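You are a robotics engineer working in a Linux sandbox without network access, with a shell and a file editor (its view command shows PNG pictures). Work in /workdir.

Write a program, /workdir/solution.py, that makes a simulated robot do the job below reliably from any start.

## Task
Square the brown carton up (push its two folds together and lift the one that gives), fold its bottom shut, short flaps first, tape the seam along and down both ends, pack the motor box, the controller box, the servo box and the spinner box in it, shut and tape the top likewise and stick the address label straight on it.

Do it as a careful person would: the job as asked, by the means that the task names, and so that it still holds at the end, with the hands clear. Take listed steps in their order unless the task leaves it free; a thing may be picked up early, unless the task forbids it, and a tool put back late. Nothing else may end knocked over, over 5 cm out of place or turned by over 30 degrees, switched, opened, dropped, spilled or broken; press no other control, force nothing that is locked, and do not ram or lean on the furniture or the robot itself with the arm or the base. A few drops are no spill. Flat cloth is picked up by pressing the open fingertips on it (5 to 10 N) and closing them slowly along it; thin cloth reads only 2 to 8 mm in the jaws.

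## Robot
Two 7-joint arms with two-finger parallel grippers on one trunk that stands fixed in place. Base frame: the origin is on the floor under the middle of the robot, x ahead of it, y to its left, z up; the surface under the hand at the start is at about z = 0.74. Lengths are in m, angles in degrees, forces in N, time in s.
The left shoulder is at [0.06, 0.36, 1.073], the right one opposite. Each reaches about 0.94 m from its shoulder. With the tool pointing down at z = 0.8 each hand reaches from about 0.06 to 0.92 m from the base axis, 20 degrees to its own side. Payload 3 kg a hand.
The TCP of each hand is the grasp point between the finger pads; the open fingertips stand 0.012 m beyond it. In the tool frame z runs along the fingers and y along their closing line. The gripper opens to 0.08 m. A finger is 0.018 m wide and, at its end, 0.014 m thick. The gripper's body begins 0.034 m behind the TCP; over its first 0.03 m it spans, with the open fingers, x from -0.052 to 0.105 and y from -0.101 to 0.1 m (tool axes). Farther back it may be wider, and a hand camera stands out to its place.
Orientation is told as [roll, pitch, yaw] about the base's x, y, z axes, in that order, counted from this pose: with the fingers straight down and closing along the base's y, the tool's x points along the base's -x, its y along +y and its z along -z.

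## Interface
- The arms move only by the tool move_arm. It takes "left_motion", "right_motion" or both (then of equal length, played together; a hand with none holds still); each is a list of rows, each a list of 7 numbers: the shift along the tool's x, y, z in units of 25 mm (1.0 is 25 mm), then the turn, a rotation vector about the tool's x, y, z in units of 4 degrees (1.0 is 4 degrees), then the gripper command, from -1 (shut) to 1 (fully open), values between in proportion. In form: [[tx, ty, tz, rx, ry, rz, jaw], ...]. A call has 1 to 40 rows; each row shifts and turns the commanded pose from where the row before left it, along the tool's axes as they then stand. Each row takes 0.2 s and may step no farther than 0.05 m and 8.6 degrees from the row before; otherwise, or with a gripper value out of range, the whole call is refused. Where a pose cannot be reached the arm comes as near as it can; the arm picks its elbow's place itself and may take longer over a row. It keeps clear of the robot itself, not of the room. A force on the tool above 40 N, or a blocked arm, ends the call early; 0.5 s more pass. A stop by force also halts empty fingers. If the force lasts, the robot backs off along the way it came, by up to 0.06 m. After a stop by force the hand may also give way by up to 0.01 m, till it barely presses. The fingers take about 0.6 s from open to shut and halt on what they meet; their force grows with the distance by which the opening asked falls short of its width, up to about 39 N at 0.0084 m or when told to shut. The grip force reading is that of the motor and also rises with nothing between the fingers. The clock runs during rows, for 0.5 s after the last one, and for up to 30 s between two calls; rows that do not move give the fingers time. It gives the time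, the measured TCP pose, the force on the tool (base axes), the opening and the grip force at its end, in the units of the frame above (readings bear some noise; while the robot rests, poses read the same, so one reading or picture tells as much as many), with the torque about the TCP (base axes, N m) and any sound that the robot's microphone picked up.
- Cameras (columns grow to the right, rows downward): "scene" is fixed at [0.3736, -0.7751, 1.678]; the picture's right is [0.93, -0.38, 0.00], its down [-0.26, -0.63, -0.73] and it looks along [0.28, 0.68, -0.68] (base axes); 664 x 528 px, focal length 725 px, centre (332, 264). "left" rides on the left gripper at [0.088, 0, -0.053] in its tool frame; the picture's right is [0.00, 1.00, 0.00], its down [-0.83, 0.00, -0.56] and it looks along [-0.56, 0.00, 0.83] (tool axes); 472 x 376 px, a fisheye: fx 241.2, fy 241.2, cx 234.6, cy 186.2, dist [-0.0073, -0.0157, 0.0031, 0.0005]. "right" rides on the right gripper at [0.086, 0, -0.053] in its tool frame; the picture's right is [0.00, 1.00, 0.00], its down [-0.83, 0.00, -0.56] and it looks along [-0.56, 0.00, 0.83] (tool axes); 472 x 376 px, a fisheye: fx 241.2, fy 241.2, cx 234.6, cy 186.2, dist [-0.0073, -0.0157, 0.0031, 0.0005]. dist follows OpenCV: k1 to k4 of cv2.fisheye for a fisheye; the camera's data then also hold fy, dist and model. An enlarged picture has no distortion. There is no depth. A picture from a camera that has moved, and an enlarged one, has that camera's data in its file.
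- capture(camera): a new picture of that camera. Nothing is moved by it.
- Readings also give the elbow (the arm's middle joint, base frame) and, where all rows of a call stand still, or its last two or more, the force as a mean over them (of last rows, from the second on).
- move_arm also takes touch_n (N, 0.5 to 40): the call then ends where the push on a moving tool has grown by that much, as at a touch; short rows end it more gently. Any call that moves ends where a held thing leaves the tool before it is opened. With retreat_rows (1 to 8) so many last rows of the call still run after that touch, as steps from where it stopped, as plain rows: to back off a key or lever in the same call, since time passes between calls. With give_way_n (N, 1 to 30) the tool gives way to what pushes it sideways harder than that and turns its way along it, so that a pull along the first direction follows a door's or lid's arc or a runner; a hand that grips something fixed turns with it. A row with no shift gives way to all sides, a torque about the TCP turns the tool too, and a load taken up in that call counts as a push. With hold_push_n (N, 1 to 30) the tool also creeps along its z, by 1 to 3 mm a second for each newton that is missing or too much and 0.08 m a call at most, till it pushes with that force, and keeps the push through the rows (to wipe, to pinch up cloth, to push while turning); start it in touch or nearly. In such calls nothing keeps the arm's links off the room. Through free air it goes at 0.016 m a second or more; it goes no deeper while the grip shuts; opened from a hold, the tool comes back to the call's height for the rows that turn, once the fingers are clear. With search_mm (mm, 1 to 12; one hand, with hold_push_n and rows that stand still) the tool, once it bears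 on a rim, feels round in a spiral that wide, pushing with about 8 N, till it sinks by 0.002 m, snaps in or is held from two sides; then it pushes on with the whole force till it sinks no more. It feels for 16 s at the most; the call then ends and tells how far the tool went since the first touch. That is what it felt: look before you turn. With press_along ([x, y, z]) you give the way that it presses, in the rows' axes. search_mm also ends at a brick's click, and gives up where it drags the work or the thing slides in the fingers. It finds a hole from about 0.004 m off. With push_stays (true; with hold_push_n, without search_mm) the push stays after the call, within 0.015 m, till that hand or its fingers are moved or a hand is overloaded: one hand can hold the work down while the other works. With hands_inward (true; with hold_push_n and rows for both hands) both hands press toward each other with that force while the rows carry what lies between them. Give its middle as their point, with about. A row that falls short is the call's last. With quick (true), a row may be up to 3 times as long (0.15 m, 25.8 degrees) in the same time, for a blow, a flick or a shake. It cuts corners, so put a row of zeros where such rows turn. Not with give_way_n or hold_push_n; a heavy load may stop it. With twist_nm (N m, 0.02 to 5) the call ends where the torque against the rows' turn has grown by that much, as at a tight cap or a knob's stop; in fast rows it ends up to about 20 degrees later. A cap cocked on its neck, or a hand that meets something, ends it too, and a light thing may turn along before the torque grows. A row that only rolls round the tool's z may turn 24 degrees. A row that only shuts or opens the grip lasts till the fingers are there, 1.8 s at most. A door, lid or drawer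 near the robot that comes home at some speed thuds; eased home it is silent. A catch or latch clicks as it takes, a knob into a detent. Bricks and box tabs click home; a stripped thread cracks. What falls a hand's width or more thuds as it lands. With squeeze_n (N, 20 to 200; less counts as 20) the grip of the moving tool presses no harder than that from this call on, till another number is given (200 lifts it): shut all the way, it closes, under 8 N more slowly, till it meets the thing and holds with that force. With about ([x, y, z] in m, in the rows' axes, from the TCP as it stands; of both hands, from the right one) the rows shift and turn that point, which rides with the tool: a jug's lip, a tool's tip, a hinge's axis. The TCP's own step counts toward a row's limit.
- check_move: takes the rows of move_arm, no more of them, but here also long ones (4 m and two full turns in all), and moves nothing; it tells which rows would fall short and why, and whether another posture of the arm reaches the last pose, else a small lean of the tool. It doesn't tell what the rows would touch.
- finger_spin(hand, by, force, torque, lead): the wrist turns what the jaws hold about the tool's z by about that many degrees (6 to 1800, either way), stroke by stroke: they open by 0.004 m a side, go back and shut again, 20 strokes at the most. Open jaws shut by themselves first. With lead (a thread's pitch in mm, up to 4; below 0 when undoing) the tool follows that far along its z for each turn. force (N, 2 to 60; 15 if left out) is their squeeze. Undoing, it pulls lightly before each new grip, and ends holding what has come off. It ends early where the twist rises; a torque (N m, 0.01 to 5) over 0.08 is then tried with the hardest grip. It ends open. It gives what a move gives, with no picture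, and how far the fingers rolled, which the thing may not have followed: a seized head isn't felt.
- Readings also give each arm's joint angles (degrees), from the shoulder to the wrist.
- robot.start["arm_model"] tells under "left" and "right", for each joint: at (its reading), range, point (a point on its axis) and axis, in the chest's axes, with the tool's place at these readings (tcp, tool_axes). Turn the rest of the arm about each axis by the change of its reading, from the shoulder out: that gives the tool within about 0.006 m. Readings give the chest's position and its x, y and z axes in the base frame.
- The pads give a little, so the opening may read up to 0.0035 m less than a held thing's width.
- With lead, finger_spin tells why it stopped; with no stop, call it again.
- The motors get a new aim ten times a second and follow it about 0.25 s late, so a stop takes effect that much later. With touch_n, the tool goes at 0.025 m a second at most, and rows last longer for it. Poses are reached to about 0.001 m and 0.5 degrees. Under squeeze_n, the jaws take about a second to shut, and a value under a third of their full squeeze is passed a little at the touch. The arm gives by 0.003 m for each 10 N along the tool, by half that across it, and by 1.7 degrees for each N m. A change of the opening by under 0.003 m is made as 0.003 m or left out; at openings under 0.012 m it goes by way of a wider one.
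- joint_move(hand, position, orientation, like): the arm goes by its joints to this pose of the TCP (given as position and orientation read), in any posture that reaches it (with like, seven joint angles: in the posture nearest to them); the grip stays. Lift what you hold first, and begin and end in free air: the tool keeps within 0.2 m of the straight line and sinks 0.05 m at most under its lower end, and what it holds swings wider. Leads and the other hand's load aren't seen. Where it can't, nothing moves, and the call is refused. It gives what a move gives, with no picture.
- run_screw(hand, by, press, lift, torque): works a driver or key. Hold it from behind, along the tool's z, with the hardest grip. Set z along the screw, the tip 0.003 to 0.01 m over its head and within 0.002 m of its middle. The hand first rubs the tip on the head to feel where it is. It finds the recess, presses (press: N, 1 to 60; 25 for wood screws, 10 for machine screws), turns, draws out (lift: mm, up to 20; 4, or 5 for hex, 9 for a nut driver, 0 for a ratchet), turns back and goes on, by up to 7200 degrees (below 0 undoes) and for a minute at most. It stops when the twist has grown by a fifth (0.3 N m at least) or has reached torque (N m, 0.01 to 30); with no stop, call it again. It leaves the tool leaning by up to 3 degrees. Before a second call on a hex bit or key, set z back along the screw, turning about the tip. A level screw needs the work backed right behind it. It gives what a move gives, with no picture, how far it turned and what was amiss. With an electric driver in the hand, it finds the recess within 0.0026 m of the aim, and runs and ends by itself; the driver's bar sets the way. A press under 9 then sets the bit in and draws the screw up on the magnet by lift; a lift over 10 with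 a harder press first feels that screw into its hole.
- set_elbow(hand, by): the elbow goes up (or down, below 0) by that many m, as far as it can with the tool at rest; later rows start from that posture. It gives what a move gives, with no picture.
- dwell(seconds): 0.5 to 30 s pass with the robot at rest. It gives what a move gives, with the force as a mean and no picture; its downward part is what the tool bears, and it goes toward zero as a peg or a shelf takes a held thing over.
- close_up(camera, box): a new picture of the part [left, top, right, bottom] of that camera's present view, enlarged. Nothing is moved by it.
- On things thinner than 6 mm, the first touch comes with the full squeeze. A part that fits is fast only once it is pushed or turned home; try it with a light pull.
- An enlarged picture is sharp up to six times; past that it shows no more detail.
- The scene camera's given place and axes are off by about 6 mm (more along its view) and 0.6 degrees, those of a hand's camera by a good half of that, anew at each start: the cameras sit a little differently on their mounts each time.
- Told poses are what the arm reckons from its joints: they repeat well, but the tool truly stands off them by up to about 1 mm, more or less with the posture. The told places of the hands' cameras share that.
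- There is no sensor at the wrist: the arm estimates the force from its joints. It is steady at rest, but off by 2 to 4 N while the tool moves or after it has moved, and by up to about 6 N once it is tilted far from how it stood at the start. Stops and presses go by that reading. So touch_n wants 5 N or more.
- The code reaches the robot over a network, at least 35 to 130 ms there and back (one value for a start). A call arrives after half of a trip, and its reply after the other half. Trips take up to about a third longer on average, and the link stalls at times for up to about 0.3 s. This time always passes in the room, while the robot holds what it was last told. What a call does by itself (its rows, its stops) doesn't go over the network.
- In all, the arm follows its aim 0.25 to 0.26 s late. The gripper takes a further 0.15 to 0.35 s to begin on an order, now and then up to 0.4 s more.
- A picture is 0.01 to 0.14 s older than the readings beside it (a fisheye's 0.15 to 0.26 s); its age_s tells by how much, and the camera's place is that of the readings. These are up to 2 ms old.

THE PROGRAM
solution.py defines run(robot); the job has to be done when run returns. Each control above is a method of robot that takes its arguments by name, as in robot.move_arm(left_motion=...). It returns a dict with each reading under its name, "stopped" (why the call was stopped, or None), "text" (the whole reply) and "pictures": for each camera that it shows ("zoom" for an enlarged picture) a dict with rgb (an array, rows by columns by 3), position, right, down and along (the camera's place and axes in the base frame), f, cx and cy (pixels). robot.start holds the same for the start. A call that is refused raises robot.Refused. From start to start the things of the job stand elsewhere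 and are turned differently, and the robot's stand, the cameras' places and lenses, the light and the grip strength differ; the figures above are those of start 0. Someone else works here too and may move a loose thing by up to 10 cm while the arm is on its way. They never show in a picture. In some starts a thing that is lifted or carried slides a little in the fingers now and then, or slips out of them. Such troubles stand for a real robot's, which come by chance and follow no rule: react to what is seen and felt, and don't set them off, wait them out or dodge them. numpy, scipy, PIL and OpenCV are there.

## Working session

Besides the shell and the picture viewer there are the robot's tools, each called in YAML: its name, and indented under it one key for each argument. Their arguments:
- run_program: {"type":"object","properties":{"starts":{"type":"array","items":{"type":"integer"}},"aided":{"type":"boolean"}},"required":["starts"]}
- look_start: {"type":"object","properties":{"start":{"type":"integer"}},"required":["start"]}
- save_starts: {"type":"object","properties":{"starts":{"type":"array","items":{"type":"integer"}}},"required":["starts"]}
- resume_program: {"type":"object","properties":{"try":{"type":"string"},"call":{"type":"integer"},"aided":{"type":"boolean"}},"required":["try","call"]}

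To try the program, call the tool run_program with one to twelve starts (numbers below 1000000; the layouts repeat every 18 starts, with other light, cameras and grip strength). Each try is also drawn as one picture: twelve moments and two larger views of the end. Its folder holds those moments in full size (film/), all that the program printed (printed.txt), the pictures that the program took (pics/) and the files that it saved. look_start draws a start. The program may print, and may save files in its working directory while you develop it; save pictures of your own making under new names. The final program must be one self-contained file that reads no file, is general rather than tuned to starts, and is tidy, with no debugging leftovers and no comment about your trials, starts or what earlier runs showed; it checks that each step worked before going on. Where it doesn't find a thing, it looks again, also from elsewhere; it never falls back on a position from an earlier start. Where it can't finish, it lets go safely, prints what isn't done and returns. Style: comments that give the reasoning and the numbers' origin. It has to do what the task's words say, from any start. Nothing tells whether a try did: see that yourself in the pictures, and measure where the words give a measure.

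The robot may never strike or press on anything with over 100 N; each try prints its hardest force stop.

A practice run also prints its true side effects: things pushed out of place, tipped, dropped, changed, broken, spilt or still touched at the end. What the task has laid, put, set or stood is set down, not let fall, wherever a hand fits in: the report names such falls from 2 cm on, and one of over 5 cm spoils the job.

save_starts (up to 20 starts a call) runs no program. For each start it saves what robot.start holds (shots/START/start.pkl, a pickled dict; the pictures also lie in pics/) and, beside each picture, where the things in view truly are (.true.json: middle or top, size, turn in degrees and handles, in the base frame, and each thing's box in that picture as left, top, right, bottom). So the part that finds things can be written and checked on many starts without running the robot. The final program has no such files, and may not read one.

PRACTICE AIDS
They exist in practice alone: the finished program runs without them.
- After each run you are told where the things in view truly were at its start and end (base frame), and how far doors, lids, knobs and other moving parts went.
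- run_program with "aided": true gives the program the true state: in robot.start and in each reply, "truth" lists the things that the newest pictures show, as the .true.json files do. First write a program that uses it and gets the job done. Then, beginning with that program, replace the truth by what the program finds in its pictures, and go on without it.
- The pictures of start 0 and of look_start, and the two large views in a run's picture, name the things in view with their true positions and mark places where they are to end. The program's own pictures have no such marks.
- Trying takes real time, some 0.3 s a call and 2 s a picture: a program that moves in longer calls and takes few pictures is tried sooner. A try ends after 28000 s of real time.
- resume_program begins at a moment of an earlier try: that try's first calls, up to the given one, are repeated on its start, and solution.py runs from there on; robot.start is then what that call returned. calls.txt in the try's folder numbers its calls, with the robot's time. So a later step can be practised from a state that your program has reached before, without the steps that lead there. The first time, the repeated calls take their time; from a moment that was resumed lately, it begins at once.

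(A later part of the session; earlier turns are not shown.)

```bash
cd /workdir && cat src/1_geometry.py src/5_strokes.py
```

```text
"""Square up a flat carton, tape its bottom, pack four boxes, tape its top and label it.

The file has four parts: geometry, the arms (kinematics and planning), sight, and the job.
Lengths are in m, angles in degrees, forces in N, all in the robot's base frame.
"""
from collections import namedtuple
from contextlib import suppress
from itertools import product

import cv2
import numpy as np
from scipy.spatial.transform import Rotation

# ======================================================================================
# Geometry
# ======================================================================================

X, Y, Z = np.eye(3)
TABLE = 0.74                      # height of the table top, from the robot's description
SIDE = {'left': 1, 'right': -1}   # sign of y on each hand's own side
OTHER = {'left': 'right', 'right': 'left'}
OPEN = 0.08                       # the gripper's full opening
TIP = 0.012                       # the fingertips stand this far beyond the TCP
HALF_FINGER = 0.009               # half a finger's width
DOWN = np.diag([-1.0, 1.0, -1.0])  # tool axes at roll = pitch = yaw = 0

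# A pose of the TCP: place, tool axes as columns, and opening (None: as it is).
Pose = namedtuple('Pose', 'p R jaw', defaults=[None])
# A cuboid: middle, axes as columns, half sizes.
Block = namedtuple('Block', 'centre R half')


class Trouble(Exception):
    """A step did not go as it should; the text says how."""


def vec(*values):
    return np.array(values, float)


def unit(v):
    return np.asarray(v, float) / np.linalg.norm(v)


def sin(degrees):
    return np.sin(np.radians(degrees))


def cos(degrees):
    return np.cos(np.radians(degrees))


def wrap(angle, period=360):
    return (angle + period / 2) % period - period / 2


def heading(v):
    """Direction of a vector seen from above."""
    return np.degrees(np.arctan2(v[1], v[0]))


def turn(axis, degrees):
    """Rotation matrix about a unit axis."""
    k = np.array([[0, -axis[2], axis[1]], [axis[2], 0, -axis[0]], [-axis[1], axis[0], 0]])
    return np.eye(3) + sin(degrees) * k + (1 - cos(degrees)) * k @ k


def frame(z, x):
    """Axes with the given z, and an x as near to the given one as that allows."""
    z = unit(z)
    x = unit(x - z * (z @ x))
    return np.column_stack([x, np.cross(z, x), z])


def turn_between(a, b):
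    """Rotation vector in degrees, in a's own axes, that takes axes a to axes b."""
    return Rotation.from_matrix(a.T @ b).as_rotvec(degrees=True)


def shifted(pose, by, jaw=None):
    return Pose(pose.p + by, pose.R, pose.jaw if jaw is None else jaw)


def placed(points, place):
    """Points, given about the origin at yaw 0, moved to place = (x, y, yaw)."""
    return points @ turn(Z, place[2]).T + vec(place[0], place[1], 0)


def at(place, poses):
    """The same for a list of poses."""
    return [Pose(placed(pose.p, place), turn(Z, place[2]) @ pose.R, pose.jaw) for pose in poses]


def steps_between(a, b, step, swing):
    """How many rows it takes from pose a to pose b with no row over step m or swing degrees."""
    need = max(np.linalg.norm(b.p - a.p) / step, np.linalg.norm(turn_between(a.R, b.R)) / swing)
    return max(1, int(np.ceil(need - 1e-6)))


def between(a, b, count):
    """count evenly spaced poses after a, ending at b."""
    swing = turn_between(a.R, b.R)
    jaw = a.jaw if b.jaw is None else b.jaw
    return [Pose(a.p + (b.p - a.p) * t,
                 a.R @ Rotation.from_rotvec(swing * t, degrees=True).as_matrix(), jaw)
            for t in np.arange(1, count + 1) / count]


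def upright_block(x, y, yaw, size, foot=TABLE):
    """A cuboid of this size that stands at the height foot."""
    half = np.asarray(size, float) / 2
    return Block(vec(x, y, foot + half[2]), turn(Z, yaw), half)


def distance_to(block, points):
    """Distance of points (..., 3) from a block's surface, negative inside."""
    beyond = np.abs((points - block.centre) @ block.R) - block.half
    return np.linalg.norm(np.maximum(beyond, 0), axis=-1) + np.minimum(beyond.max(-1), 0)


def clearance(blocks, centres, radii):
    """Least gap between the blocks and each set of spheres (..., spheres, 3)."""
    gap = np.full(centres.shape[:-2], 1.0)
    for block in blocks:
        gap = np.minimum(gap, (distance_to(block, centres) - radii).min(-1))
    return gap


def sphere_gap(a, a_radii, b, b_radii):
    """Least gap between two sets of spheres (..., spheres, 3)."""
    squares = ((a * a).sum(-1)[..., :, None] + (b * b).sum(-1)[..., None, :]
               - 2 * a @ np.swapaxes(b, -1, -2))
    return (np.sqrt(np.maximum(squares, 0)) - a_radii[:, None] - b_radii).min((-1, -2))


# ======================================================================================
# Strokes: the hands' poses, each about the middle of the thing that it works on
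# ======================================================================================

LOW_FOLD = -0.185     # x of the flat carton's fold that stays on the table
HINGE = 0.04          # x of the crease about which the other fold swings up,
SHORT_WALL = 0.15     # and the length of that swing's arm,
FLAT_ANGLE = 2        # which lies at this angle to begin with


def raised(pose, height):
    return shifted(pose, height * Z)


def backed(pose, distance):
    return shifted(pose, -distance * pose.R[:, 2])


def fingertips(place, R, jaw):
    """The pose that has the middle between the fingertips at a place."""
    return Pose(place - TIP * R[:, 2], R, jaw)


def stop_pose(lean, push):
    """Left fingertips as a stop on the table, push m into the low fold, leaning away from it."""
    R = turn(Y, -lean) @ DOWN
    front, heel = R @ vec(-HALF_FINGER, 0, TIP), R @ vec(HALF_FINGER, 0, TIP)
    return Pose(vec(LOW_FOLD + push - front[0], 0, TABLE + 0.0025 - heel[2]), R, 0.03)


def fold_pose(angle, push):
    """The open right hand astride the other fold, with the short wall raised by angle.

    The outer finger leans by 12 degrees, so that its tip hooks under the fold's edge. It
    reaches 5 mm down the edge at first, as the table allows no more, and 11 mm later."""
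    R = turn(Z, 90) @ turn(X, 12) @ DOWN
    fold = vec(HINGE + SHORT_WALL * cos(angle), 0, TABLE + 0.007 + SHORT_WALL * sin(angle))
    depth = np.interp(angle, (0, 40), (0.005, 0.011))
    tip = fold - depth * vec(min(sin(12) / cos(12), cos(angle) / sin(angle)), 0, 1)
    return Pose(tip + R @ vec(0, OPEN / 2, -TIP) - push * X, R, OPEN)


def side_pose(hand, middle, half, pitch, jaw, roll=0.0):
    """A hand that points inward along y and down by pitch, its fingers' edge half from middle."""
    up = turn(Y, roll) @ Z
    R = frame(-SIDE[hand] * cos(pitch) * Y - sin(pitch) * up, up)
    return fingertips(middle + SIDE[hand] * (half + HALF_FINGER * abs(sin(pitch))) * Y, R, jaw)


# Rolling the carton between both hands about y: the height of the grip at the start, in the
# air and at the end, half the width gripped, the opening, and roll and pitch at start and end.
Roll = namedtuple('Roll', 'heights half jaw rolls pitches')
# From lying on a long wall to standing on its top flaps, held by the short walls' middles.
STAND_UP = Roll((TABLE + OUTER_WIDE, 0.905, RIM_ON_FLAPS - WALL / 2 + 0.002), OUTER_LONG, 0.045,
                (0, 90), (22, 22))
# From there onto its taped bottom, held 20 mm toward the open top so that the hands end
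# clear of the table. At the end the cameras are uppermost, and allow a pitch of 30 at most.
TURN_OVER = Roll((RIM_ON_FLAPS - WALL / 2 - 0.02, 0.92, TABLE + 0.075), OUTER_WIDE, 0.07,
                 (-180, 0), (38, 30))


def roll_pose(hand, roll, height, share, out):
    """A hand's pose after this share of a roll, out m off the wall."""
    angle, pitch = (np.interp(share, (0, 1), ends) for ends in (roll.rolls, roll.pitches))
    return side_pose(hand, height * Z, roll.half + out, pitch * cos(angle), roll.jaw, angle)


def roll_stroke(hand, roll):
    """The parts of a roll: come down, grip, lift and roll, set down, let go, leave."""
    start, air, end = roll.heights
    squeeze = -0.005   # into each wall: about 10 N, enough to carry the carton by friction
    return [[roll_pose(hand, roll, *values) for values in part] for part in (
        [(start + 0.16, 0, 0.05), (start + 0.04, 0, 0.025), (start, 0, 0.012)],
        [(start, 0, squeeze)],
        [(air, share, squeeze) for share in np.linspace(0, 1, 31)],
        [(end, 1, squeeze)],
        [(end, 1, 0.008)],
        [(end + 0.03, 1, 0.04)])]


# Ways of the fingers over the flaps, as (inward from the crease, up from it).
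# The short flaps spring back by nearly half, so they are creased right down to their walls.
SHORT_FLAP_IN = [(-0.03, 0.13), (-0.03, 0.05), (0, 0.05), (0.01, 0.047), (0.02, 0.04), (0.025, 0.03),
                 (0.025, -0.022), (0.022, -0.03), (0.005, -0.03)]
SHORT_FLAP_OUT = [(0.025, -0.02), (0.025, 0.03), (0.01, 0.13)]
LONG_FLAP_IN = [(-0.02, 0.048), (0.005, 0.055), (0.022, 0.05), (0.033, 0.04), (0.04, 0.028),
                (0.045, 0.018), (0.05, 0.005)]
FROM_BESIDE = [(-0.06, 0.17), (-0.05, 0.04)]
FROM_BENEATH = [(-0.1, 0.17), (-0.095, 0.0), (-0.06, -0.002), (-0.052, 0.015), (-0.04, 0.034)]
LONG_FLAP_OUT = [(0.03, 0.035), (0, 0.06), (-0.06, 0.16)]
SPREAD = -75   # bent out to 137 degrees, the long flaps come back to this
SPREAD_IN = [(0.033, 0.13), (0.033, 0.054), (0.021, 0.054), (-0.0045, 0.049), (-0.032, 0.034),
             (-0.05, 0.018), (-0.055, 0.002), (-0.053, -0.018), (-0.046, -0.032), (-0.038, -0.041)]
SPREAD_OUT = [(-0.055, -0.02), (-0.06, 0.0), (-0.055, 0.04), (-0.07, 0.18)]


def short_flap_stroke(hand, carton, way):
    """An upright, open hand astride a short wall; the right one takes the end at +x.

    On a sheared carton the hands work toward its sharp corners, which draws it square. Where
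    spread long flaps allow it, the left hand leans out of the right forearm's way."""
    end = -SIDE[hand]
    lean = 12 if hand == 'left' and carton.long[0] < -20 else 0
    R = turn(X, -lean) @ turn(Z, 90) @ DOWN
    aside = np.clip(0.0015 * carton.shear, -0.018, 0.018)
    return at(carton.place, [fingertips(vec(end * (HALF_LONG - inward + OPEN / 2), end * aside,
                                            carton.rim - SHORT_DROP + up), R, OPEN)
                             for inward, up in way])


def long_flap_stroke(hand, carton, way):
    return at(carton.place, [side_pose(hand, (carton.rim + up) * Z, HALF_WIDE - inward, 30, 0.07)
                             for inward, up in way])


def spread_stroke(hand, carton, way):
    """The fingers' lower edge draws a long flap outward."""
    R = side_pose(hand, 0 * Z, 0, 45, OPEN).R
    return at(carton.place, [Pose(vec(0, SIDE[hand] * (HALF_WIDE - BOARD / 2 - inward), carton.rim + up)
                                  - R @ vec(-HALF_FINGER, 0, TIP), R, OPEN) for inward, up in way])


def hold_both_flaps(carton, height):
    """The left hand with a finger on each long flap, leaning away from the far end.

    The fingers close in as the flaps go down, where a lighter push keeps them shut."""
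    return at(carton.place, [fingertips(vec(-0.07, 0, top_of(carton) + 0.004 + height),
                                        turn(Y, -25) @ DOWN, OPEN if height > 0.02 else 0.045)])[0]


def hold_left_flap(carton, height):
    """The left hand on its own side's flap, clear of the gun's way along the seam."""
    return at(carton.place, [side_pose('left', (top_of(carton) + 0.007 + height) * Z,
                                       0.05 + max(height - 0.02, 0), 37, OPEN)])[0]


# The gun's roller as (x, up from the top), and the handle's angle: 90 is upright, 0 points to -x.
# The tape sticks where the roller presses it with 4 N or more.
# Sideways the upright gun is soft in the jaws: 14 mm into the far wall make 5 to 6 N.
FAR_WALL = OUTER_LONG + ROLLER - 0.014
GUN_READY = [(0.15, 0.1, 88), (FAR_WALL + 0.034, 0.03, 88), (FAR_WALL + 0.034, -0.046, 88)]
GUN_FAR_END = [(FAR_WALL, -0.046, 88), (FAR_WALL, -0.008, 88)]
# The roller has to be wholly above the top before it moves in, or it catches the flaps' ends.
GUN_FAR_EDGE = [(OUTER_LONG, 0.003, 88), (OUTER_LONG + 0.001, 0.013, 88),
                (OUTER_LONG - 0.008, 0.0145, 88), (OUTER_LONG - 0.008, 0.0145, 100)]
GUN_TOP = [(x, ROLLER - 0.003, 100) for x in (OUTER_LONG - 0.008, OUTER_LONG - 0.05, 0.01 - OUTER_LONG)]
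# At over 20 degrees the gun's frame would catch on the near wall.
GUN_NEAR_EDGE = [(-OUTER_LONG + 0.004, 0.019, 100), (-OUTER_LONG - 0.012, 0.016, 12),
                 (-OUTER_LONG - 0.017, 0.004, 12), (-OUTER_LONG - 0.017, -0.012, 12)]
# The blade cuts only tape that spans freely, so the gun goes on down off the wall and then tilts.
NEAR_WALL = -OUTER_LONG - ROLLER
GUN_CUT = [(NEAR_WALL - 0.005, up, angle) for up, angle in
           ((-0.042, 25), (-0.071, 35), (-0.071, 46), (-0.071, 50), (-0.071, 53), (-0.071, 56))]
GUN_AWAY = [(-OUTER_LONG - 0.045, -0.07, 52), (-OUTER_LONG - 0.09, 0.07, 52)]
# Spheres that cover the held gun (tool frame): handle, roll and nose.
GUN_SPHERES = vec(*[[*DOWN @ (vec(x, y, 0.769) - GUN_GRIP), radius] for x, y, radius in (
    (-0.17, -0.025, 0.02), (-0.135, -0.025, 0.02), (0.022, 0.022, 0.036), (-0.022, 0.022, 0.036),
    (0.022, -0.022, 0.036), (-0.022, -0.022, 0.036), (0.065, -0.033, 0.035), (0.098, -0.052, 0.03))])
# The roller in the tool frame, with the gun gripped as meant.
ROLLER_IN_HAND = Pose(DOWN @ (GUN_ROLLER - GUN_GRIP), np.eye(3))


def gun_stroke(carton, way, grip=ROLLER_IN_HAND):
    """The right hand's poses for a way of the roller; the gun turns about the roller."""
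    points = [way[0]]
    for a, b in zip(way, way[1:]):
        points += [*np.linspace(a, b, int(abs(b[2] - a[2]) / 4) + 2)[1:]]
    poses = []
    for x, up, angle in points:
        R = frame(Y, vec(-cos(angle), 0, sin(angle))) @ grip.R.T
        poses.append(Pose(vec(x, 0, top_of(carton) + up) - R @ grip.p, R, 0.0))
    return at(carton.place, poses)


def lay_down_stroke():
    """Pinch the top of a standing gun's roll, and tip it over its lower edge well past balance."""
    edge = vec(0.119, 0.029, TABLE)
    return [Pose(edge + turn(X, -angle) @ vec(0, -0.029, 0.1), turn(X, -angle) @ DOWN, OPEN)
            for angle in range(0, 51, 10)]


# The gripper's body is 0.2 m long in a carton of 0.22 m, and the short flaps need 75 mm at each
# end, so the boxes go in two stacks across the middle. For each: its y there, the box that it
# goes on, whether the jaws span its length, how far from its middle toward the hand's camera
# (that is, -y) it is held, and how far below its top.
# The servo box passes the controller box with 7 mm to spare if both touch their walls, so they
# are aimed 1 mm into them. It is held high, since the hand's back comes down on that stack.
Slot = namedtuple('Slot', 'y below lengthwise offset depth')
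SLOTS = {'motor box': Slot(0.031, None, False, 0.029, 0.006),
         'controller box': Slot(0.029, 'motor box', False, 0.028, 0.006),
         'servo box': Slot(-0.0525, None, True, -0.014, 0.0),
         'spinner box': Slot(-0.051, 'servo box', False, -0.005, 0.006)}
CARTON_FLOOR = TABLE + BOARD


def box_pose(slot, foot, height, jaw):
    """The hand on a box that stands at the origin, with the jaws along x.

    It leans by 15 degrees, which keeps its camera above the carton's rim."""
    return Pose(vec(0, -slot.offset, foot + height - slot.depth),
                frame(vec(0, -sin(15), -cos(15)), -Y), jaw)


def label_pose(x, y, z, pitch, side, jaw):
    """Fingertips at a place, one above the other, pointing along +x and down by pitch."""
    return fingertips(vec(x, y, z), frame(vec(cos(pitch), 0, -sin(pitch)), side * Y), jaw)


def peel_stroke(side):
    """Come round the label's free edge; pinch it, bent up in line with the jaws; peel it up.

    The jaws' plane passes 4 mm above the feeder's hard lip, so the pinch lifts the label off it."""
    x, z = -0.029, LABEL_Z + 0.0135
    return ([label_pose(x + dx, 0, z + dz, 35, side, 0.03)
             for dx, dz in ((-0.05, 0.13), (-0.04, -0.005), (-0.02, -0.009), (0, -0.008))],
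            [label_pose(x + dx, 0, z + dz, 35, side, 0)
             for dx, dz in ((0, 0), (-0.005, 0.01), (-0.02, 0.035), (-0.06, 0.1))])


LABEL_ASIDE = 0.04   # the leaflet shows the label on one long flap, lengthwise and centred


def stick_stroke(carton, side):
    """Swing the label down about its far end; free the fingers from it; leave."""
    def about_end(angle, radius=0.072):
        return label_pose(LABEL_LENGTH / 2 - radius * cos(angle), LABEL_ASIDE,
                          top_of(carton) + radius * sin(angle), 50, side, 0)
    down = [raised(about_end(57), 0.09), raised(about_end(57), 0.005),
            *map(about_end, (57, 48, 40, 30, 20, 12, 9))]
    # The upper finger lifts off while the lower one, on the glue, stays and then slides back.
    opened = shifted(down[-1], 0.007 * vec(sin(50), 0, cos(50)), 0.014)
    free = [opened, shifted(opened, vec(-0.02, 0, 0.002)), shifted(opened, vec(-0.05, 0, 0.04))]
    return at(carton.place, down), at(carton.place, free)
```

```bash
cd /workdir && cat src/2_arms.py src/dev.py devrun.py
```

```text
# ======================================================================================
# The arms
# ======================================================================================

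# Joint ranges and link offsets, as robot.start["arm_model"] gives them. Each offset leads
# from a joint to the next (the last to the TCP), in the axes of the link between them.
RANGES = vec([-164, 164], [-99, 99], [-164, 164], [6, 174], [-164, 164], [-33, 179], [-209, 119])
LINKS = vec([0, 0, 0], [0, 0, 0.316], [0.0825, 0, 0], [-0.0825, 0, 0.384], [0, 0, 0],
            [-0.088, 0, 0.107], [0, 0, 0.1])
SHOULDERS = {hand: vec(0.06, 0.36 * side, 1.073) for hand, side in SIDE.items()}

# Spheres that cover the right arm's links, sized from its pictures: link, x, y, z, radius.
# The left arm is its mirror image. Link 7 stands for the tool frame. The first five, up to
# the elbow, are the upper arm.
LINK_SPHERES = vec(
    [1, 0, 0, 0.12, 0.065], [1, 0, 0, 0.21, 0.065], [2, 0.02, 0.02, -0.02, 0.07],
    [3, 0, 0.05, 0, 0.065], [3, 0, -0.05, 0, 0.065], [3, -0.06, -0.02, 0.05, 0.065],
    [3, -0.0825, 0, 0.12, 0.06], [4, 0, 0, -0.2, 0.06], [4, 0, 0.055, -0.14, 0.045],
    [4, 0, 0.08, -0.07, 0.045], [4, 0, 0.075, 0, 0.06], [5, 0, -0.005, 0, 0.06],
    [5, -0.088, 0, 0.01, 0.055], [5, -0.07, 0, -0.035, 0.055], [7, 0, 0, -0.14, 0.048],
    [7, 0.045, 0.045, -0.128, 0.038])
UPPER_ARM = 5
# The same for the gripper's body, the block behind it and its camera (tool frame).
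HAND_SPHERES = vec(
    *[[0, y, z, 0.023] for y in np.linspace(-0.08, 0.08, 7) for z in (-0.055, -0.086)],
    [-0.032, 0.012, -0.063, 0.023], [-0.032, -0.012, -0.063, 0.023],
    [0.052, 0, -0.078, 0.02], [0.092, 0, -0.066, 0.019])

FLIGHT_GAP = 0.025   # room kept in free flight: covers the spheres' and the sighting errors
STIFFNESS = 3000     # N/m of an arm along its tool, from the robot's description
LEVER = 0.3          # m that one radian counts as, where turns and shifts are weighed together


def hand_spheres(jaw):
    """x, y, z, radius of the spheres that cover a hand with this opening (tool frame)."""
    fingers = [[0, side * (jaw / 2 + out), z, radius] for side in (1, -1)
               for out, z, radius in ((0.007, 0.003, 0.009), (0.014, -0.02, 0.014))]
    return np.vstack([HAND_SPHERES, fingers])


def carried(spheres, pose):
    """Spheres given in a pose's own axes, in the base frame."""
    return np.column_stack([pose.p + spheres[:, :3] @ pose.R.T, spheres[:, 3]])


def chain(hand, q):
    """Origins (n, 8, 3) and axes (n, 8, 3, 3) of the seven links and the tool, for postures q."""
    count = len(q)
    origins, axes = np.empty((count, 8, 3)), np.empty((count, 8, 3, 3))
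    p, R = np.tile(SHOULDERS[hand], (count, 1)), np.tile(np.eye(3), (count, 1, 1))
    cosines, sines = cos(q)[..., None], sin(q)[..., None]
    for i in range(7):
        # Odd joints bend about y; even ones roll about z, in mirrored sense on the two arms.
        a, b, s = (2, 0, sines[:, i]) if i % 2 else (0, 1, -SIDE[hand] * sines[:, i])
        first, second = R[..., a].copy(), R[..., b].copy()
        R[..., a] = cosines[:, i] * first + s * second
        R[..., b] = cosines[:, i] * second - s * first
        origins[:, i], axes[:, i] = p, R
        p = p + R @ LINKS[i]
    origins[:, 7], axes[:, 7] = p, R
    return origins, axes


def jacobian(hand, origins, axes):
    joints = np.where((np.arange(7) % 2 == 1)[:, None], axes[:, :7, :, 1],
                      -SIDE[hand] * axes[:, :7, :, 2])
    shifts = np.cross(joints, origins[:, 7:] - origins[:, :7])
    return np.swapaxes(np.concatenate([shifts, LEVER * joints], -1), 1, 2)


def pursue(hand, q, pose, rounds):
    """Move postures q to a pose by least joint motion, as the arm itself does along rows.

    Returns the new postures and by how much each misses the pose."""
    for i in range(rounds + 1):
        origins, axes = chain(hand, q)
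        swing = Rotation.from_matrix(pose.R @ np.swapaxes(axes[:, 7], 1, 2)).as_rotvec()
        miss = np.hstack([pose.p - origins[:, 7], LEVER * swing])
        if i == rounds:
            return q, np.linalg.norm(miss, axis=1)
        J = jacobian(hand, origins, axes)
        Jt = np.swapaxes(J, 1, 2)
        dq = np.degrees(Jt @ np.linalg.solve(J @ Jt + 1e-4 * np.eye(6), miss[..., None]))[..., 0]
        q = np.clip(q + dq / np.maximum(1, np.abs(dq).max(1, keepdims=True) / 25), *RANGES.T)


class Arms:
    """Drives the two arms and keeps them off what is known of the room."""

    def __init__(self, robot):
        self.robot = robot
        self.reading = robot.start
        self.random = np.random.default_rng(0)
        # The robot keeps its commanded pose between calls, and with it any preload.
        self.aim = {hand: self.pose(hand)._replace(jaw=OPEN) for hand in SIDE}
        self.load = {hand: np.empty((0, 4)) for hand in SIDE}   # spheres of what a hand holds
        self.room = {'table': Block(vec(0.7, 0, TABLE - 0.5), np.eye(3), vec(1, 1.5, 0.5)),
                     'mast': upright_block(-0.08, 0, 0, (0.16, 0.16, 1.2))}
        for hand, shoulder in SHOULDERS.items():
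            self.room[hand + ' column'] = upright_block(*shoulder[:2], 0, (0.15, 0.15, 0.36))

    # ---- readings ----

    def pose(self, hand):
        R = Rotation.from_euler('xyz', self.reading[hand + '_orientation'], degrees=True)
        return Pose(vec(*self.reading[hand + '_position']), R.as_matrix() @ DOWN, self.width(hand))

    def width(self, hand):
        return self.reading[hand + '_gripper_width']

    def force(self, hand):
        return vec(*self.reading[hand + '_wrist_force'])

    def joints(self, hand):
        return vec(*self.reading[hand + '_joint angles'])

    def call(self, control, **arguments):
        reply = getattr(self.robot, control)(**arguments)
        if 'left_position' in reply:
            self.reading = reply
        return reply

    def wait(self, seconds):
        self.call('dwell', seconds=seconds)

    def settle(self, hand):
        """After a stop the robot's commanded pose is wherever the hand has come to be."""
        self.aim[hand] = self.pose(hand)._replace(jaw=self.aim[hand].jaw)

    # ---- straight motion ----

    def move(self, ways, step=0.04, swing=8, **options):
        """Take hands through their lists of poses, in step with each other.

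        step and swing bound a row of 0.2 s. Returns whether the touch asked for in the
        options ended the motion; any other stop raises Trouble."""
        rows = {hand: [self.aim[hand]] for hand in ways}
        for goals in zip(*ways.values()):
            count = max(steps_between(rows[hand][-1], goal, step, swing)
                        for hand, goal in zip(ways, goals))
            for hand, goal in zip(ways, goals):
                rows[hand] += between(rows[hand][-1], goal, count)
        for first in range(0, len(rows[hand]) - 1, 40):
            motions = {}
            for hand, poses in rows.items():
                part = poses[first:first + 41]
                motions[hand + '_motion'] = [
                    [*map(float, a.R.T @ (b.p - a.p) / 0.025),
                     *map(float, turn_between(a.R, b.R) / 4),
                     float(np.clip(2 * b.jaw / OPEN - 1, -1, 1))] for a, b in zip(part, part[1:])]
            try:
                reply = self.call('move_arm', **motions, **options)
            except self.robot.Refused as refusal:
                raise Trouble(f'a motion was refused: {refusal}') from None
            why = reply['stopped'] or ('out of reach' in reply['text'] and 'out of reach')
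            for hand, poses in rows.items():
                self.aim[hand] = poses[first:first + 41][-1]
                if why or 'hold_push_n' in options:
                    self.settle(hand)
            if why and 'touch_n' in options and 'changed by' in why:
                return True
            if why:
                raise Trouble(why)
        return False

    def go(self, hand, *poses, **options):
        return self.move({hand: poses}, **options)

    def nudge(self, hand, by, **options):
        return self.go(hand, shifted(self.aim[hand], by), **options)

    def jaws(self, hand, opening, **options):
        self.go(hand, self.aim[hand]._replace(jaw=opening), **options)

    def press(self, hand, way, force, reach):
        """Creep from free air along a unit vector, reach m at most, till the push is force.

        Single readings at rest are steadier than the robot's own touch stop, and gentler."""
        start, free = self.aim[hand].p, self.force(hand)
        while (missing := force - (free - self.force(hand)) @ way) > 1.5:
            if (self.aim[hand].p - start) @ way > reach:
                raise Trouble(f'the {hand} hand feels nothing where it should press')
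            self.nudge(hand, way * min(missing / STIFFNESS, 0.003))

    # ---- what a posture would touch ----

    def tool_spheres(self, hand, jaw=None):
        own = hand_spheres(self.width(hand) if jaw is None else jaw)
        return np.vstack([own, self.load[hand]])

    def body(self, hand, q):
        """Centres (n, spheres, 3) and radii of the links, then the hand, in postures q."""
        tool = self.tool_spheres(hand)
        links = np.r_[LINK_SPHERES[:, 0].astype(int), [7] * len(tool)]
        spheres = np.vstack([LINK_SPHERES[:, 1:] * vec(1, -SIDE[hand], 1, 1), tool])
        origins, axes = chain(hand, q)
        centres = origins[:, links] + np.einsum('nsij,sj->nsi', axes[:, links], spheres[:, :3])
        return centres, spheres[:, 3]

    def blocks(self, ignore=()):
        return [block for name, block in self.room.items() if not name.startswith(tuple(ignore))]

    def own_gap(self, centres, radii):
        """Gap between the hand with its load and the same arm's upper part."""
        hand = len(LINK_SPHERES) - 2
        return sphere_gap(centres[:, :UPPER_ARM], radii[:UPPER_ARM], centres[:, hand:], radii[hand:])

    def flight_gap(self, hand, q):
        """Least gap of the whole arm, in each posture, to the room and to the other arm."""
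        centres, radii = self.body(hand, q)
        other = self.body(OTHER[hand], self.joints(OTHER[hand])[None])
        return np.min([clearance(self.blocks(), centres[:, 2:], radii[2:]),
                       sphere_gap(centres, radii, *other) - 0.01,
                       self.own_gap(centres, radii)], axis=0)

    def swept(self, hand, poses):
        """The spheres (n, 4) of a hand and its load in all of these poses."""
        return np.vstack([carried(self.tool_spheres(hand, pose.jaw), pose) for pose in poses])

    def gap(self, spheres, ignore=()):
        """Least gap of spheres (n, 4) to the things not ignored."""
        return float(clearance(self.blocks(ignore), spheres[:, :3], spheres[:, 3]))

    # ---- choosing postures ----

    def postures(self, hand, stroke, ignore=()):
        """Postures in which a stroke (a list of poses) can be begun, with a merit for each.

        Each is followed through the stroke as the arm would. Merit 1 means ample room to
        joint limits, singularities and obstacles; under 0, the stroke cannot be made.
        Returns merits (n) and the postures at the stroke's poses (n, poses, 7), best first."""
        reach = stroke[0].p - SHOULDERS[hand]
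        natural = vec(-SIDE[hand] * heading(reach), 25, 0, 110, 0, 60, -45)
        seeds = natural + vec(70, 50, 90, 45, 135, 45, 150) * self.random.uniform(-1, 1, (120, 7))
        q, miss = pursue(hand, np.vstack([self.joints(hand), seeds]), stroke[0], 25)
        path, at_poses = [q[miss < 5e-4]], [0]
        for a, b in zip(stroke, stroke[1:]):
            for pose in between(a, b, steps_between(a, b, 0.04, 12)):
                if len(path[-1]):
                    q, miss = pursue(hand, path[-1], pose, 3)
                    path = [earlier[miss < 0.002] for earlier in path + [q]]
            at_poses.append(len(path) - 1)
        path = np.stack(path, 1)
        if not len(path):
            return np.empty(0), path
        q = path.reshape(-1, 7)
        centres, radii = self.body(hand, q)
        links = slice(2, len(LINK_SPHERES))
        J = jacobian(hand, *chain(hand, q))
        margins = np.stack([
            (np.minimum(q - RANGES[:, 0], RANGES[:, 1] - q).min(1) - 1) / 14,
            (140 - q[:, 5]) / 15,     # bent back farther, the hand's camera meets the forearm
            np.sqrt(np.linalg.eigvalsh(J @ np.swapaxes(J, 1, 2))[:, 0].clip(0)) / 0.07,
            clearance(self.blocks(ignore), centres[:, links], radii[links]) / 0.04,
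            self.own_gap(centres, radii) / 0.04], -1).reshape(len(path), -1, 5).min(1).clip(max=1)
        # Among equals, take what is near the present posture and keeps the elbow high.
        detour = np.abs(path[:, 0] - self.joints(hand)).mean(1) + np.abs(path[:, 0, 2]) / 3
        merits = margins.min(1) * (0.7 + 0.3 * margins.mean(1)) * np.exp(-detour / 600)
        order = np.argsort(-merits)
        return merits[order], path[order][:, at_poses]

    def apart(self, hand, paths, other_paths):
        """Least gap (n, m) between the arms for each pairing of their paths of postures."""
        def spheres(arm, q):
            moments = np.linspace(0, q.shape[1] - 1, 12).round().astype(int)
            centres, radii = self.body(arm, q[:, moments].reshape(-1, 7))
            return centres.reshape(len(q), 12, -1, 3), radii
        (a, a_radii), (b, b_radii) = spheres(hand, paths), spheres(OTHER[hand], other_paths)
        return sphere_gap(a[:, None], a_radii, b[None], b_radii).min(-1)

    def choose(self, hand, stroke, ignore=(), alone=False):
        """The best merit and starting posture for one arm's stroke while the other stays."""
        merits, paths = self.postures(hand, stroke, ignore)
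        if not len(merits):
            return -1.0, None
        if not alone:
            gaps = self.apart(hand, paths, self.joints(OTHER[hand])[None, None])[:, 0]
            merits = np.minimum(merits, (gaps - 0.01) / 0.05 + 0.01 * merits)
        return merits.max(), paths[merits.argmax(), 0]

    def begin(self, hand, stroke, ignore=()):
        """Bring a hand to the first pose of a stroke, in a posture that lasts to its end."""
        merit, q = self.choose(hand, stroke, ignore)
        if merit <= 0:
            raise Trouble(f'the {hand} arm has no posture for its next stroke')
        self.fly(hand, q)
        self.arrive({hand: stroke})

    def arrive(self, strokes):
        """Make up the last millimetres after a flight, and give the fingers time to get there."""
        self.move({hand: [stroke[0]] * 3 for hand, stroke in strokes.items()})

    def choose_both(self, strokes, ignore=()):
        """The best merit and starting postures for strokes that the two arms make together."""
        found = [self.postures(hand, strokes[hand], ignore) for hand in SIDE]
        if not all(len(merits) for merits, _ in found):
            return -1.0, None
        (left_merits, left), (right_merits, right) = [(m[:24], p[:24]) for m, p in found]
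        own = np.minimum.outer(left_merits, right_merits)
        merits = (np.minimum(own, (self.apart('left', left, right) + 0.005) / 0.06)
                  + 0.02 * own * np.add.outer(left_merits, right_merits).clip(0))
        i, j = np.unravel_index(merits.argmax(), merits.shape)
        return merits[i, j], {'left': left[i, 0], 'right': right[j, 0]}

    def begin_both(self, strokes, ignore=()):
        merit, goals = self.choose_both(strokes, ignore)
        if merit <= 0:
            raise Trouble('the arms have no postures for their next stroke')
        # The arm whose goal is freer goes first; the other makes way if it has to.
        first = max(SIDE, key=lambda hand: self.flight_gap(hand, goals[hand][None])[0])
        if self.flight_gap(first, goals[first][None])[0] < 0.01:
            self.park(OTHER[first])
        for hand in (first, OTHER[first]):
            self.fly(hand, goals[hand])
        self.arrive(strokes)

    def park(self, hand):
        """High above the table's near corner, out of the other arm's way."""
        self.begin(hand, [Pose(vec(0.45, 0.33 * SIDE[hand], 1.1), DOWN)])

    # ---- free flight ----

    def route(self, hand, start, goal):
        """Postures joined by straight, free joint motions (two random trees, then shortcuts)."""
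        ends = self.flight_gap(hand, np.array([start, goal]))

        def free(a, b):
            q = np.linspace(a, b, int(np.abs(b - a).max() / 2.5) + 2)
            # Close to an end that is itself tight, it is enough not to come any nearer.
            allowed = np.minimum(*[gap - 0.002 + 0.0006 * np.abs(q - end).max(1)
                                   for gap, end in zip(ends, (start, goal))])
            return (self.flight_gap(hand, q) > allowed.clip(max=FLIGHT_GAP)).all()

        if free(start, goal):
            return [start, goal]
        trees = [[[start]], [[goal]]]     # each node is kept as its way from the root
        for attempt in range(2500):
            own, far = trees[attempt % 2], trees[1 - attempt % 2]
            target = start + (goal - start) * self.random.uniform()
            target = target + self.random.normal(0, 25 + attempt / 20, 7)
            target = np.clip(target, RANGES[:, 0] + 5, RANGES[:, 1] - 5)
            way = min(own, key=lambda nodes: np.abs(nodes[-1] - target).sum())
            stride = target - way[-1]
            node = way[-1] + stride * min(1, self.random.uniform(10, 45) / np.abs(stride).max())
            if not free(way[-1], node):
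                continue
            own.append(way + [node])
            rest = min(far, key=lambda nodes: np.abs(nodes[-1] - node).sum())
            if free(node, rest[-1]):
                nodes = (own[-1] + rest[::-1])[::-1 if attempt % 2 else 1]
                short, i = [start], 0
                while i < len(nodes) - 1:
                    i = next(j for j in range(len(nodes) - 1, i, -1)
                             if j == i + 1 or free(nodes[i], nodes[j]))
                    short.append(nodes[i])
                return short
        raise Trouble(f'the {hand} arm finds no free way')

    def fly(self, hand, goal):
        """Go to a posture by joint moves, each so short that the robot has no choice of path.

        Where the robot refuses one, the rest is planned anew, in shorter strides."""
        for stride in (50, 25, 12):
            nodes = self.route(hand, self.joints(hand), goal)
            with suppress(self.robot.Refused):
                for a, b in zip(nodes, nodes[1:]):
                    for q in np.linspace(a, b, int(np.ceil(np.abs(b - a).max() / stride)) + 1)[1:]:
                        self.take_posture(hand, q)
                return
        raise Trouble(f'the robot refuses the way of the {hand} arm')

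    def take_posture(self, hand, q):
        origins, axes = chain(hand, q[None])
        angles = Rotation.from_matrix(axes[0, 7] @ DOWN).as_euler('xyz', degrees=True)
        reply = self.call('joint_move', hand=hand, position=origins[0, 7].tolist(),
                          orientation=angles.tolist(), like=q.tolist())
        self.settle(hand)
        if reply['stopped']:
            raise Trouble(reply['stopped'])



# ---------------- development hooks (not part of the final file) ----------------
import pickle, base64, time as _time, traceback
np.set_printoptions(precision=4,suppress=True,linewidth=200)
_log=open('log.txt','w')
def print(*a): _log.write(' '.join(str(x) for x in a)+'\n'); _log.flush()
class DEV: n=0; truth={}; known={}; verbose=False; old={}; shots=[]; tag=''; base=0
def _angtxt():
    d={''.join(w[0] for w in n[13:].replace('back','kack').split()[:2]):round(t['now']) for n,t in sorted(DEV.truth.items()) if 'now' in t}
    d.update({'C':f"{','.join(str(round(x*1000)) for x in t['centre'])},y{t['yaw']:.0f},t{t['tilt']}" for n,t in DEV.truth.items() if n=='brown carton'})
    old=DEV.old; DEV.old={**old,**d}
    return ' '.join(f'{k}={v}' for k,v in d.items() if old.get(k,0)!=v and k not in('kw','rw'))
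DEV.was={}; DEV.inhand={}
def _moves(s):
    out=''
    for n,t in DEV.truth.items():
        if not('box' in n or n in('red tape gun','address label','label feeder','leaflet')) or 'centre' not in t: continue
        c=vec(*t['centre']); k=n.split()[-1 if 'box' not in n else 0]
        h=next((h for h in SIDE if s.aim[h].jaw==0 and s.width(h)>0.01 and np.linalg.norm(s.pose(h).p-c)<(0.09 if k=='gun' else 0.05)),None)
        if h:
            P=s.pose(h); r=(c-P.p)@P.R*1000
            if k not in DEV.inhand or np.linalg.norm(r-DEV.inhand[k])>1.8: out+=f" {k}@{h[0]}({r[0]:.0f},{r[1]:.0f},{r[2]:.0f})"; DEV.inhand[k]=r
            DEV.was[k]=None; continue
        DEV.inhand.pop(k,None); w=DEV.was.get(k,(c,t.get('yaw',0)))
        if w is None or np.linalg.norm(w[0]-c)>0.0025 or abs(wrap(w[1]-t.get('yaw',0)))>3:
            near=min(np.linalg.norm(s.pose(h).p-c) for h in SIDE)
            out+=f" {'JUMP ' if w is not None and near>0.09 and np.linalg.norm(w[0]-c)>0.012 else ''}{k}({c[0]*1000:.0f},{c[1]*1000:.0f},{c[2]*1000:.0f},y{t.get('yaw',0):.0f},t{t.get('tilt')})"; DEV.was[k]=(c,t.get('yaw',0))
        else: DEV.was[k]=w
    return out
_call=Arms.call
def _logged(s,control,**a):
    DEV.n+=1
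    try: r=_call(s,control,**a)
    except Exception as e:
        print(f'[{DEV.n}] {control} REFUSED',str(e)[:300]); raise
    if 'truth' in r: DEV.truth={t['name']:t for t in r['truth']}; DEV.known.update(DEV.truth)
    if control in('capture','close_up'):
        for d in r['pictures'].values():
            h=a['camera']; d=dict(d); d['rgb']=cv2.imencode('.png',d['rgb'])[1]
            with open('shots.pkl','ab') as f: pickle.dump(dict(n=DEV.n,tag=DEV.tag,hand=h,data=d,pose=tuple(s.pose(h)) if h in SIDE else None,truth=dict(DEV.truth)),f)
        return r
    f=lambda v,d=0:','.join(f'{x:.{d}f}' for x in v)
    hs=[h for h in SIDE if h+'_motion' in a or a.get('hand')==h]
    extra=[l[:200] for l in r['text'].split('\n') if not l.startswith(('time_s','left_','right_','chest','left joints allow','right joints allow','hardest press','stops so far','stopped in'))]
    t=f"[{DEV.n}]{control[0]}"+''.join(f" {h[0].upper()} {f(s.pose(h).p*1000)} F{f(s.force(h))} w{s.width(h)*1000:.0f}"+(f" q{f(s.joints(h))}" if control=='joint_move' or r['stopped'] else '') for h in hs)
    mv=_moves(s)
    print(('' if extra or r['stopped'] or 'JUMP' in mv else '  ')+t,('STOP '+r['stopped'][:200]) if r['stopped'] else '',*extra,'|',_angtxt()+mv)
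    return r
Arms.call=_logged
def dev_start(robot):
    DEV.truth={t['name']:t for t in robot.start.get('truth',[])}; DEV.known.update(DEV.truth)
TRUE={'flat':'brown carton','gun':'red tape gun','label':'address label'}
def true_place(n):
    t=DEV.known.get(TRUE.get(n,n))
    if not t: return None
    y=t['yaw']+(90 if n=='label' else 0); c=vec(*t['centre'])+turn(Z,y)@{'flat':vec(0.075,0,0),'gun':vec(0.035,0.007,0)}.get(n,vec(0,0,0))
    return vec(c[0],c[1],y)
_spot=Eyes.spot
def _spot2(s,n,pics,*a):
    m,x=_spot(s,n,pics,*a); t=true_place(n)
    print(f'spot {n} {m:.2f}','' if x is None else x.round(3),'' if x is None or t is None else f"err {(x[0]-t[0])*1000:.1f},{(x[1]-t[1])*1000:.1f},{wrap(x[2]-t[2],90 if 'box' in n else 360):.1f}")
    return m,x
Eyes.spot=_spot2

def _true_carton():
    k=DEV.known; g=lambda n:k.get('brown carton '+n,{}).get('now',np.nan)
    f,b=k.get('brown carton'),k.get('brown carton back wall')
    if not f or not b: return None
    return (vec(*f['centre'])+vec(*b['centre']))/2,f['yaw'],g('left wall'),[round(g(f'{w} {e} flap')) for e in('bottom','top') for w in('right','left','back','front') if not np.isnan(g(f'{w} {e} flap'))]
_measure=Eyes.measure
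def _measure2(s,*a,**k):
    m,c=_measure(s,*a,**k); t=_true_carton()
    print(f'carton {m:.2f}',c.place.round(3),f'sh{c.shear:.0f}',np.round(c.short),np.round(c.long),'' if t is None else f"err {(c.place[0]-t[0][0])*1000:.1f},{(c.place[1]-t[0][1])*1000:.1f},{wrap(c.place[2]-t[1],180):.1f} true lw{t[2]:.0f} {t[3]}")
    return m,c
Eyes.measure=_measure2
_unm=Eyes.unmoved
def _unm2(s,*a):
    r=_unm(s,*a)
    if not r: print('MOVED?',a[0],a[2])
    return r
Eyes.unmoved=_unm2
_lab=Eyes.label_on
def _lab2(s,c,e):
    r=_lab(s,c,e); t=DEV.known.get('address label'); print('label_on',r,t and (t['centre'],t['yaw'],t.get('tilt')))
    return r
Eyes.label_on=_lab2
_unt=Eyes.untaped
def _unt2(s,c):
    r=_unt(s,c); print('untaped',r); return r
Eyes.untaped=_unt2
# dev driver: STOP = index of the last step to run; RESUME = pickled state (base64) or None
DEFAULTS={'job.gun_home':None,'eyes.gun_stands':False,'eyes.doubted':np.zeros(3),'job.label':None,'job.meant':None,'job.held':{},'job.label_side':None,'eyes.views':[]}
def _state(job,i):
    a,e=job.arms,job.eyes
    d=dict(i=i,n=DEV.n,known=DEV.known,job={k:v for k,v in job.__dict__.items() if k not in('arms','eyes')},
           arms={k:v for k,v in a.__dict__.items() if k not in('robot','reading')},
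           eyes={k:v for k,v in e.__dict__.items() if k not in('arms','first','views')},
           first={h:({k:v for k,v in p.data.items() if k!='rgb'},p.tool) for h,p in e.first.items()})
    def plain(o):
        if isinstance(o,tuple) and hasattr(o,'_fields'): return ('__nt__',type(o).__name__,[plain(x) for x in o])
        if isinstance(o,dict): return {k:plain(v) for k,v in o.items()}
        if isinstance(o,(list,tuple)): return type(o)(plain(x) for x in o)
        return o
    import zlib
    open(f'state_{i:02d}.b64','w').write(base64.b64encode(zlib.compress(pickle.dumps(plain(d)))).decode())
def _restore(robot,text):
    import zlib
    def rich(o):
        if isinstance(o,tuple) and len(o)==3 and isinstance(o[0],str) and o[0]=='__nt__': return globals()[o[1]](*[rich(x) for x in o[2]])
        if isinstance(o,dict): return {k:rich(v) for k,v in o.items()}
        if isinstance(o,(list,tuple)): return type(o)(rich(x) for x in o)
        return o
    d=rich(pickle.loads(zlib.decompress(base64.b64decode(text))))
    job=Job.__new__(Job); a=job.arms=Arms.__new__(Arms); e=job.eyes=Eyes.__new__(Eyes)
    for k,v in globals().get('DEFAULTS',{}).items(): setattr({'job':job,'arms':a,'eyes':e}[k.split('.')[0]],k.split('.')[1],v)
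    job.__dict__.update(d['job']); a.__dict__.update(d['arms']); e.__dict__.update(d['eyes'])
    a.robot=robot; a.reading=robot.start; e.arms=a
    e.first={h:Picture({**data,'rgb':np.zeros((376,472,3))},tool,np.zeros(6),np.ones(3)) for h,(data,tool) in d['first'].items()}
    DEV.n=d['n']; DEV.known=d['known']
    if job.carton: e.enter_carton(job.carton)
    return job,d['i']
def run(robot):
    global ATTEMPTS; ATTEMPTS=TRIES
    job,first=_restore(robot,RESUME) if RESUME else (Job(robot),0)
    dev_start(robot); t0=_time.time()
    for i,(what,step) in enumerate(job.steps()):
        if i<first: continue
        _state(job,i)
        if i>STOP: break
        DEV.tag=what; print(f'== {i} {what} (after call {DEV.n}, t={job.arms.reading["time_s"]}, real {_time.time()-t0:.0f})')
        try: job.attempt(step) if hasattr(job,'attempt') else step()
        except Exception as t:
            print('FAILED',repr(t),'' if isinstance(t,Trouble) else traceback.format_exc()[-900:])
            if hasattr(job,'let_go'): job.let_go()
            break
        if i==0:
            pickle.dump(DEV.known,open('known0.pkl','wb')); print('wall',round(job.arms.room['left wall'].centre[1]-0.1,3))
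            for h in SIDE: print('mount',h,job.eyes.mount[h]*[1e3,1e3,1e3,1,1,1])
    pickle.dump(DEV.known,open('known.pkl','wb'))
    print('END',DEV.n,job.arms.reading['time_s'],f'real {_time.time()-t0:.0f}')
```

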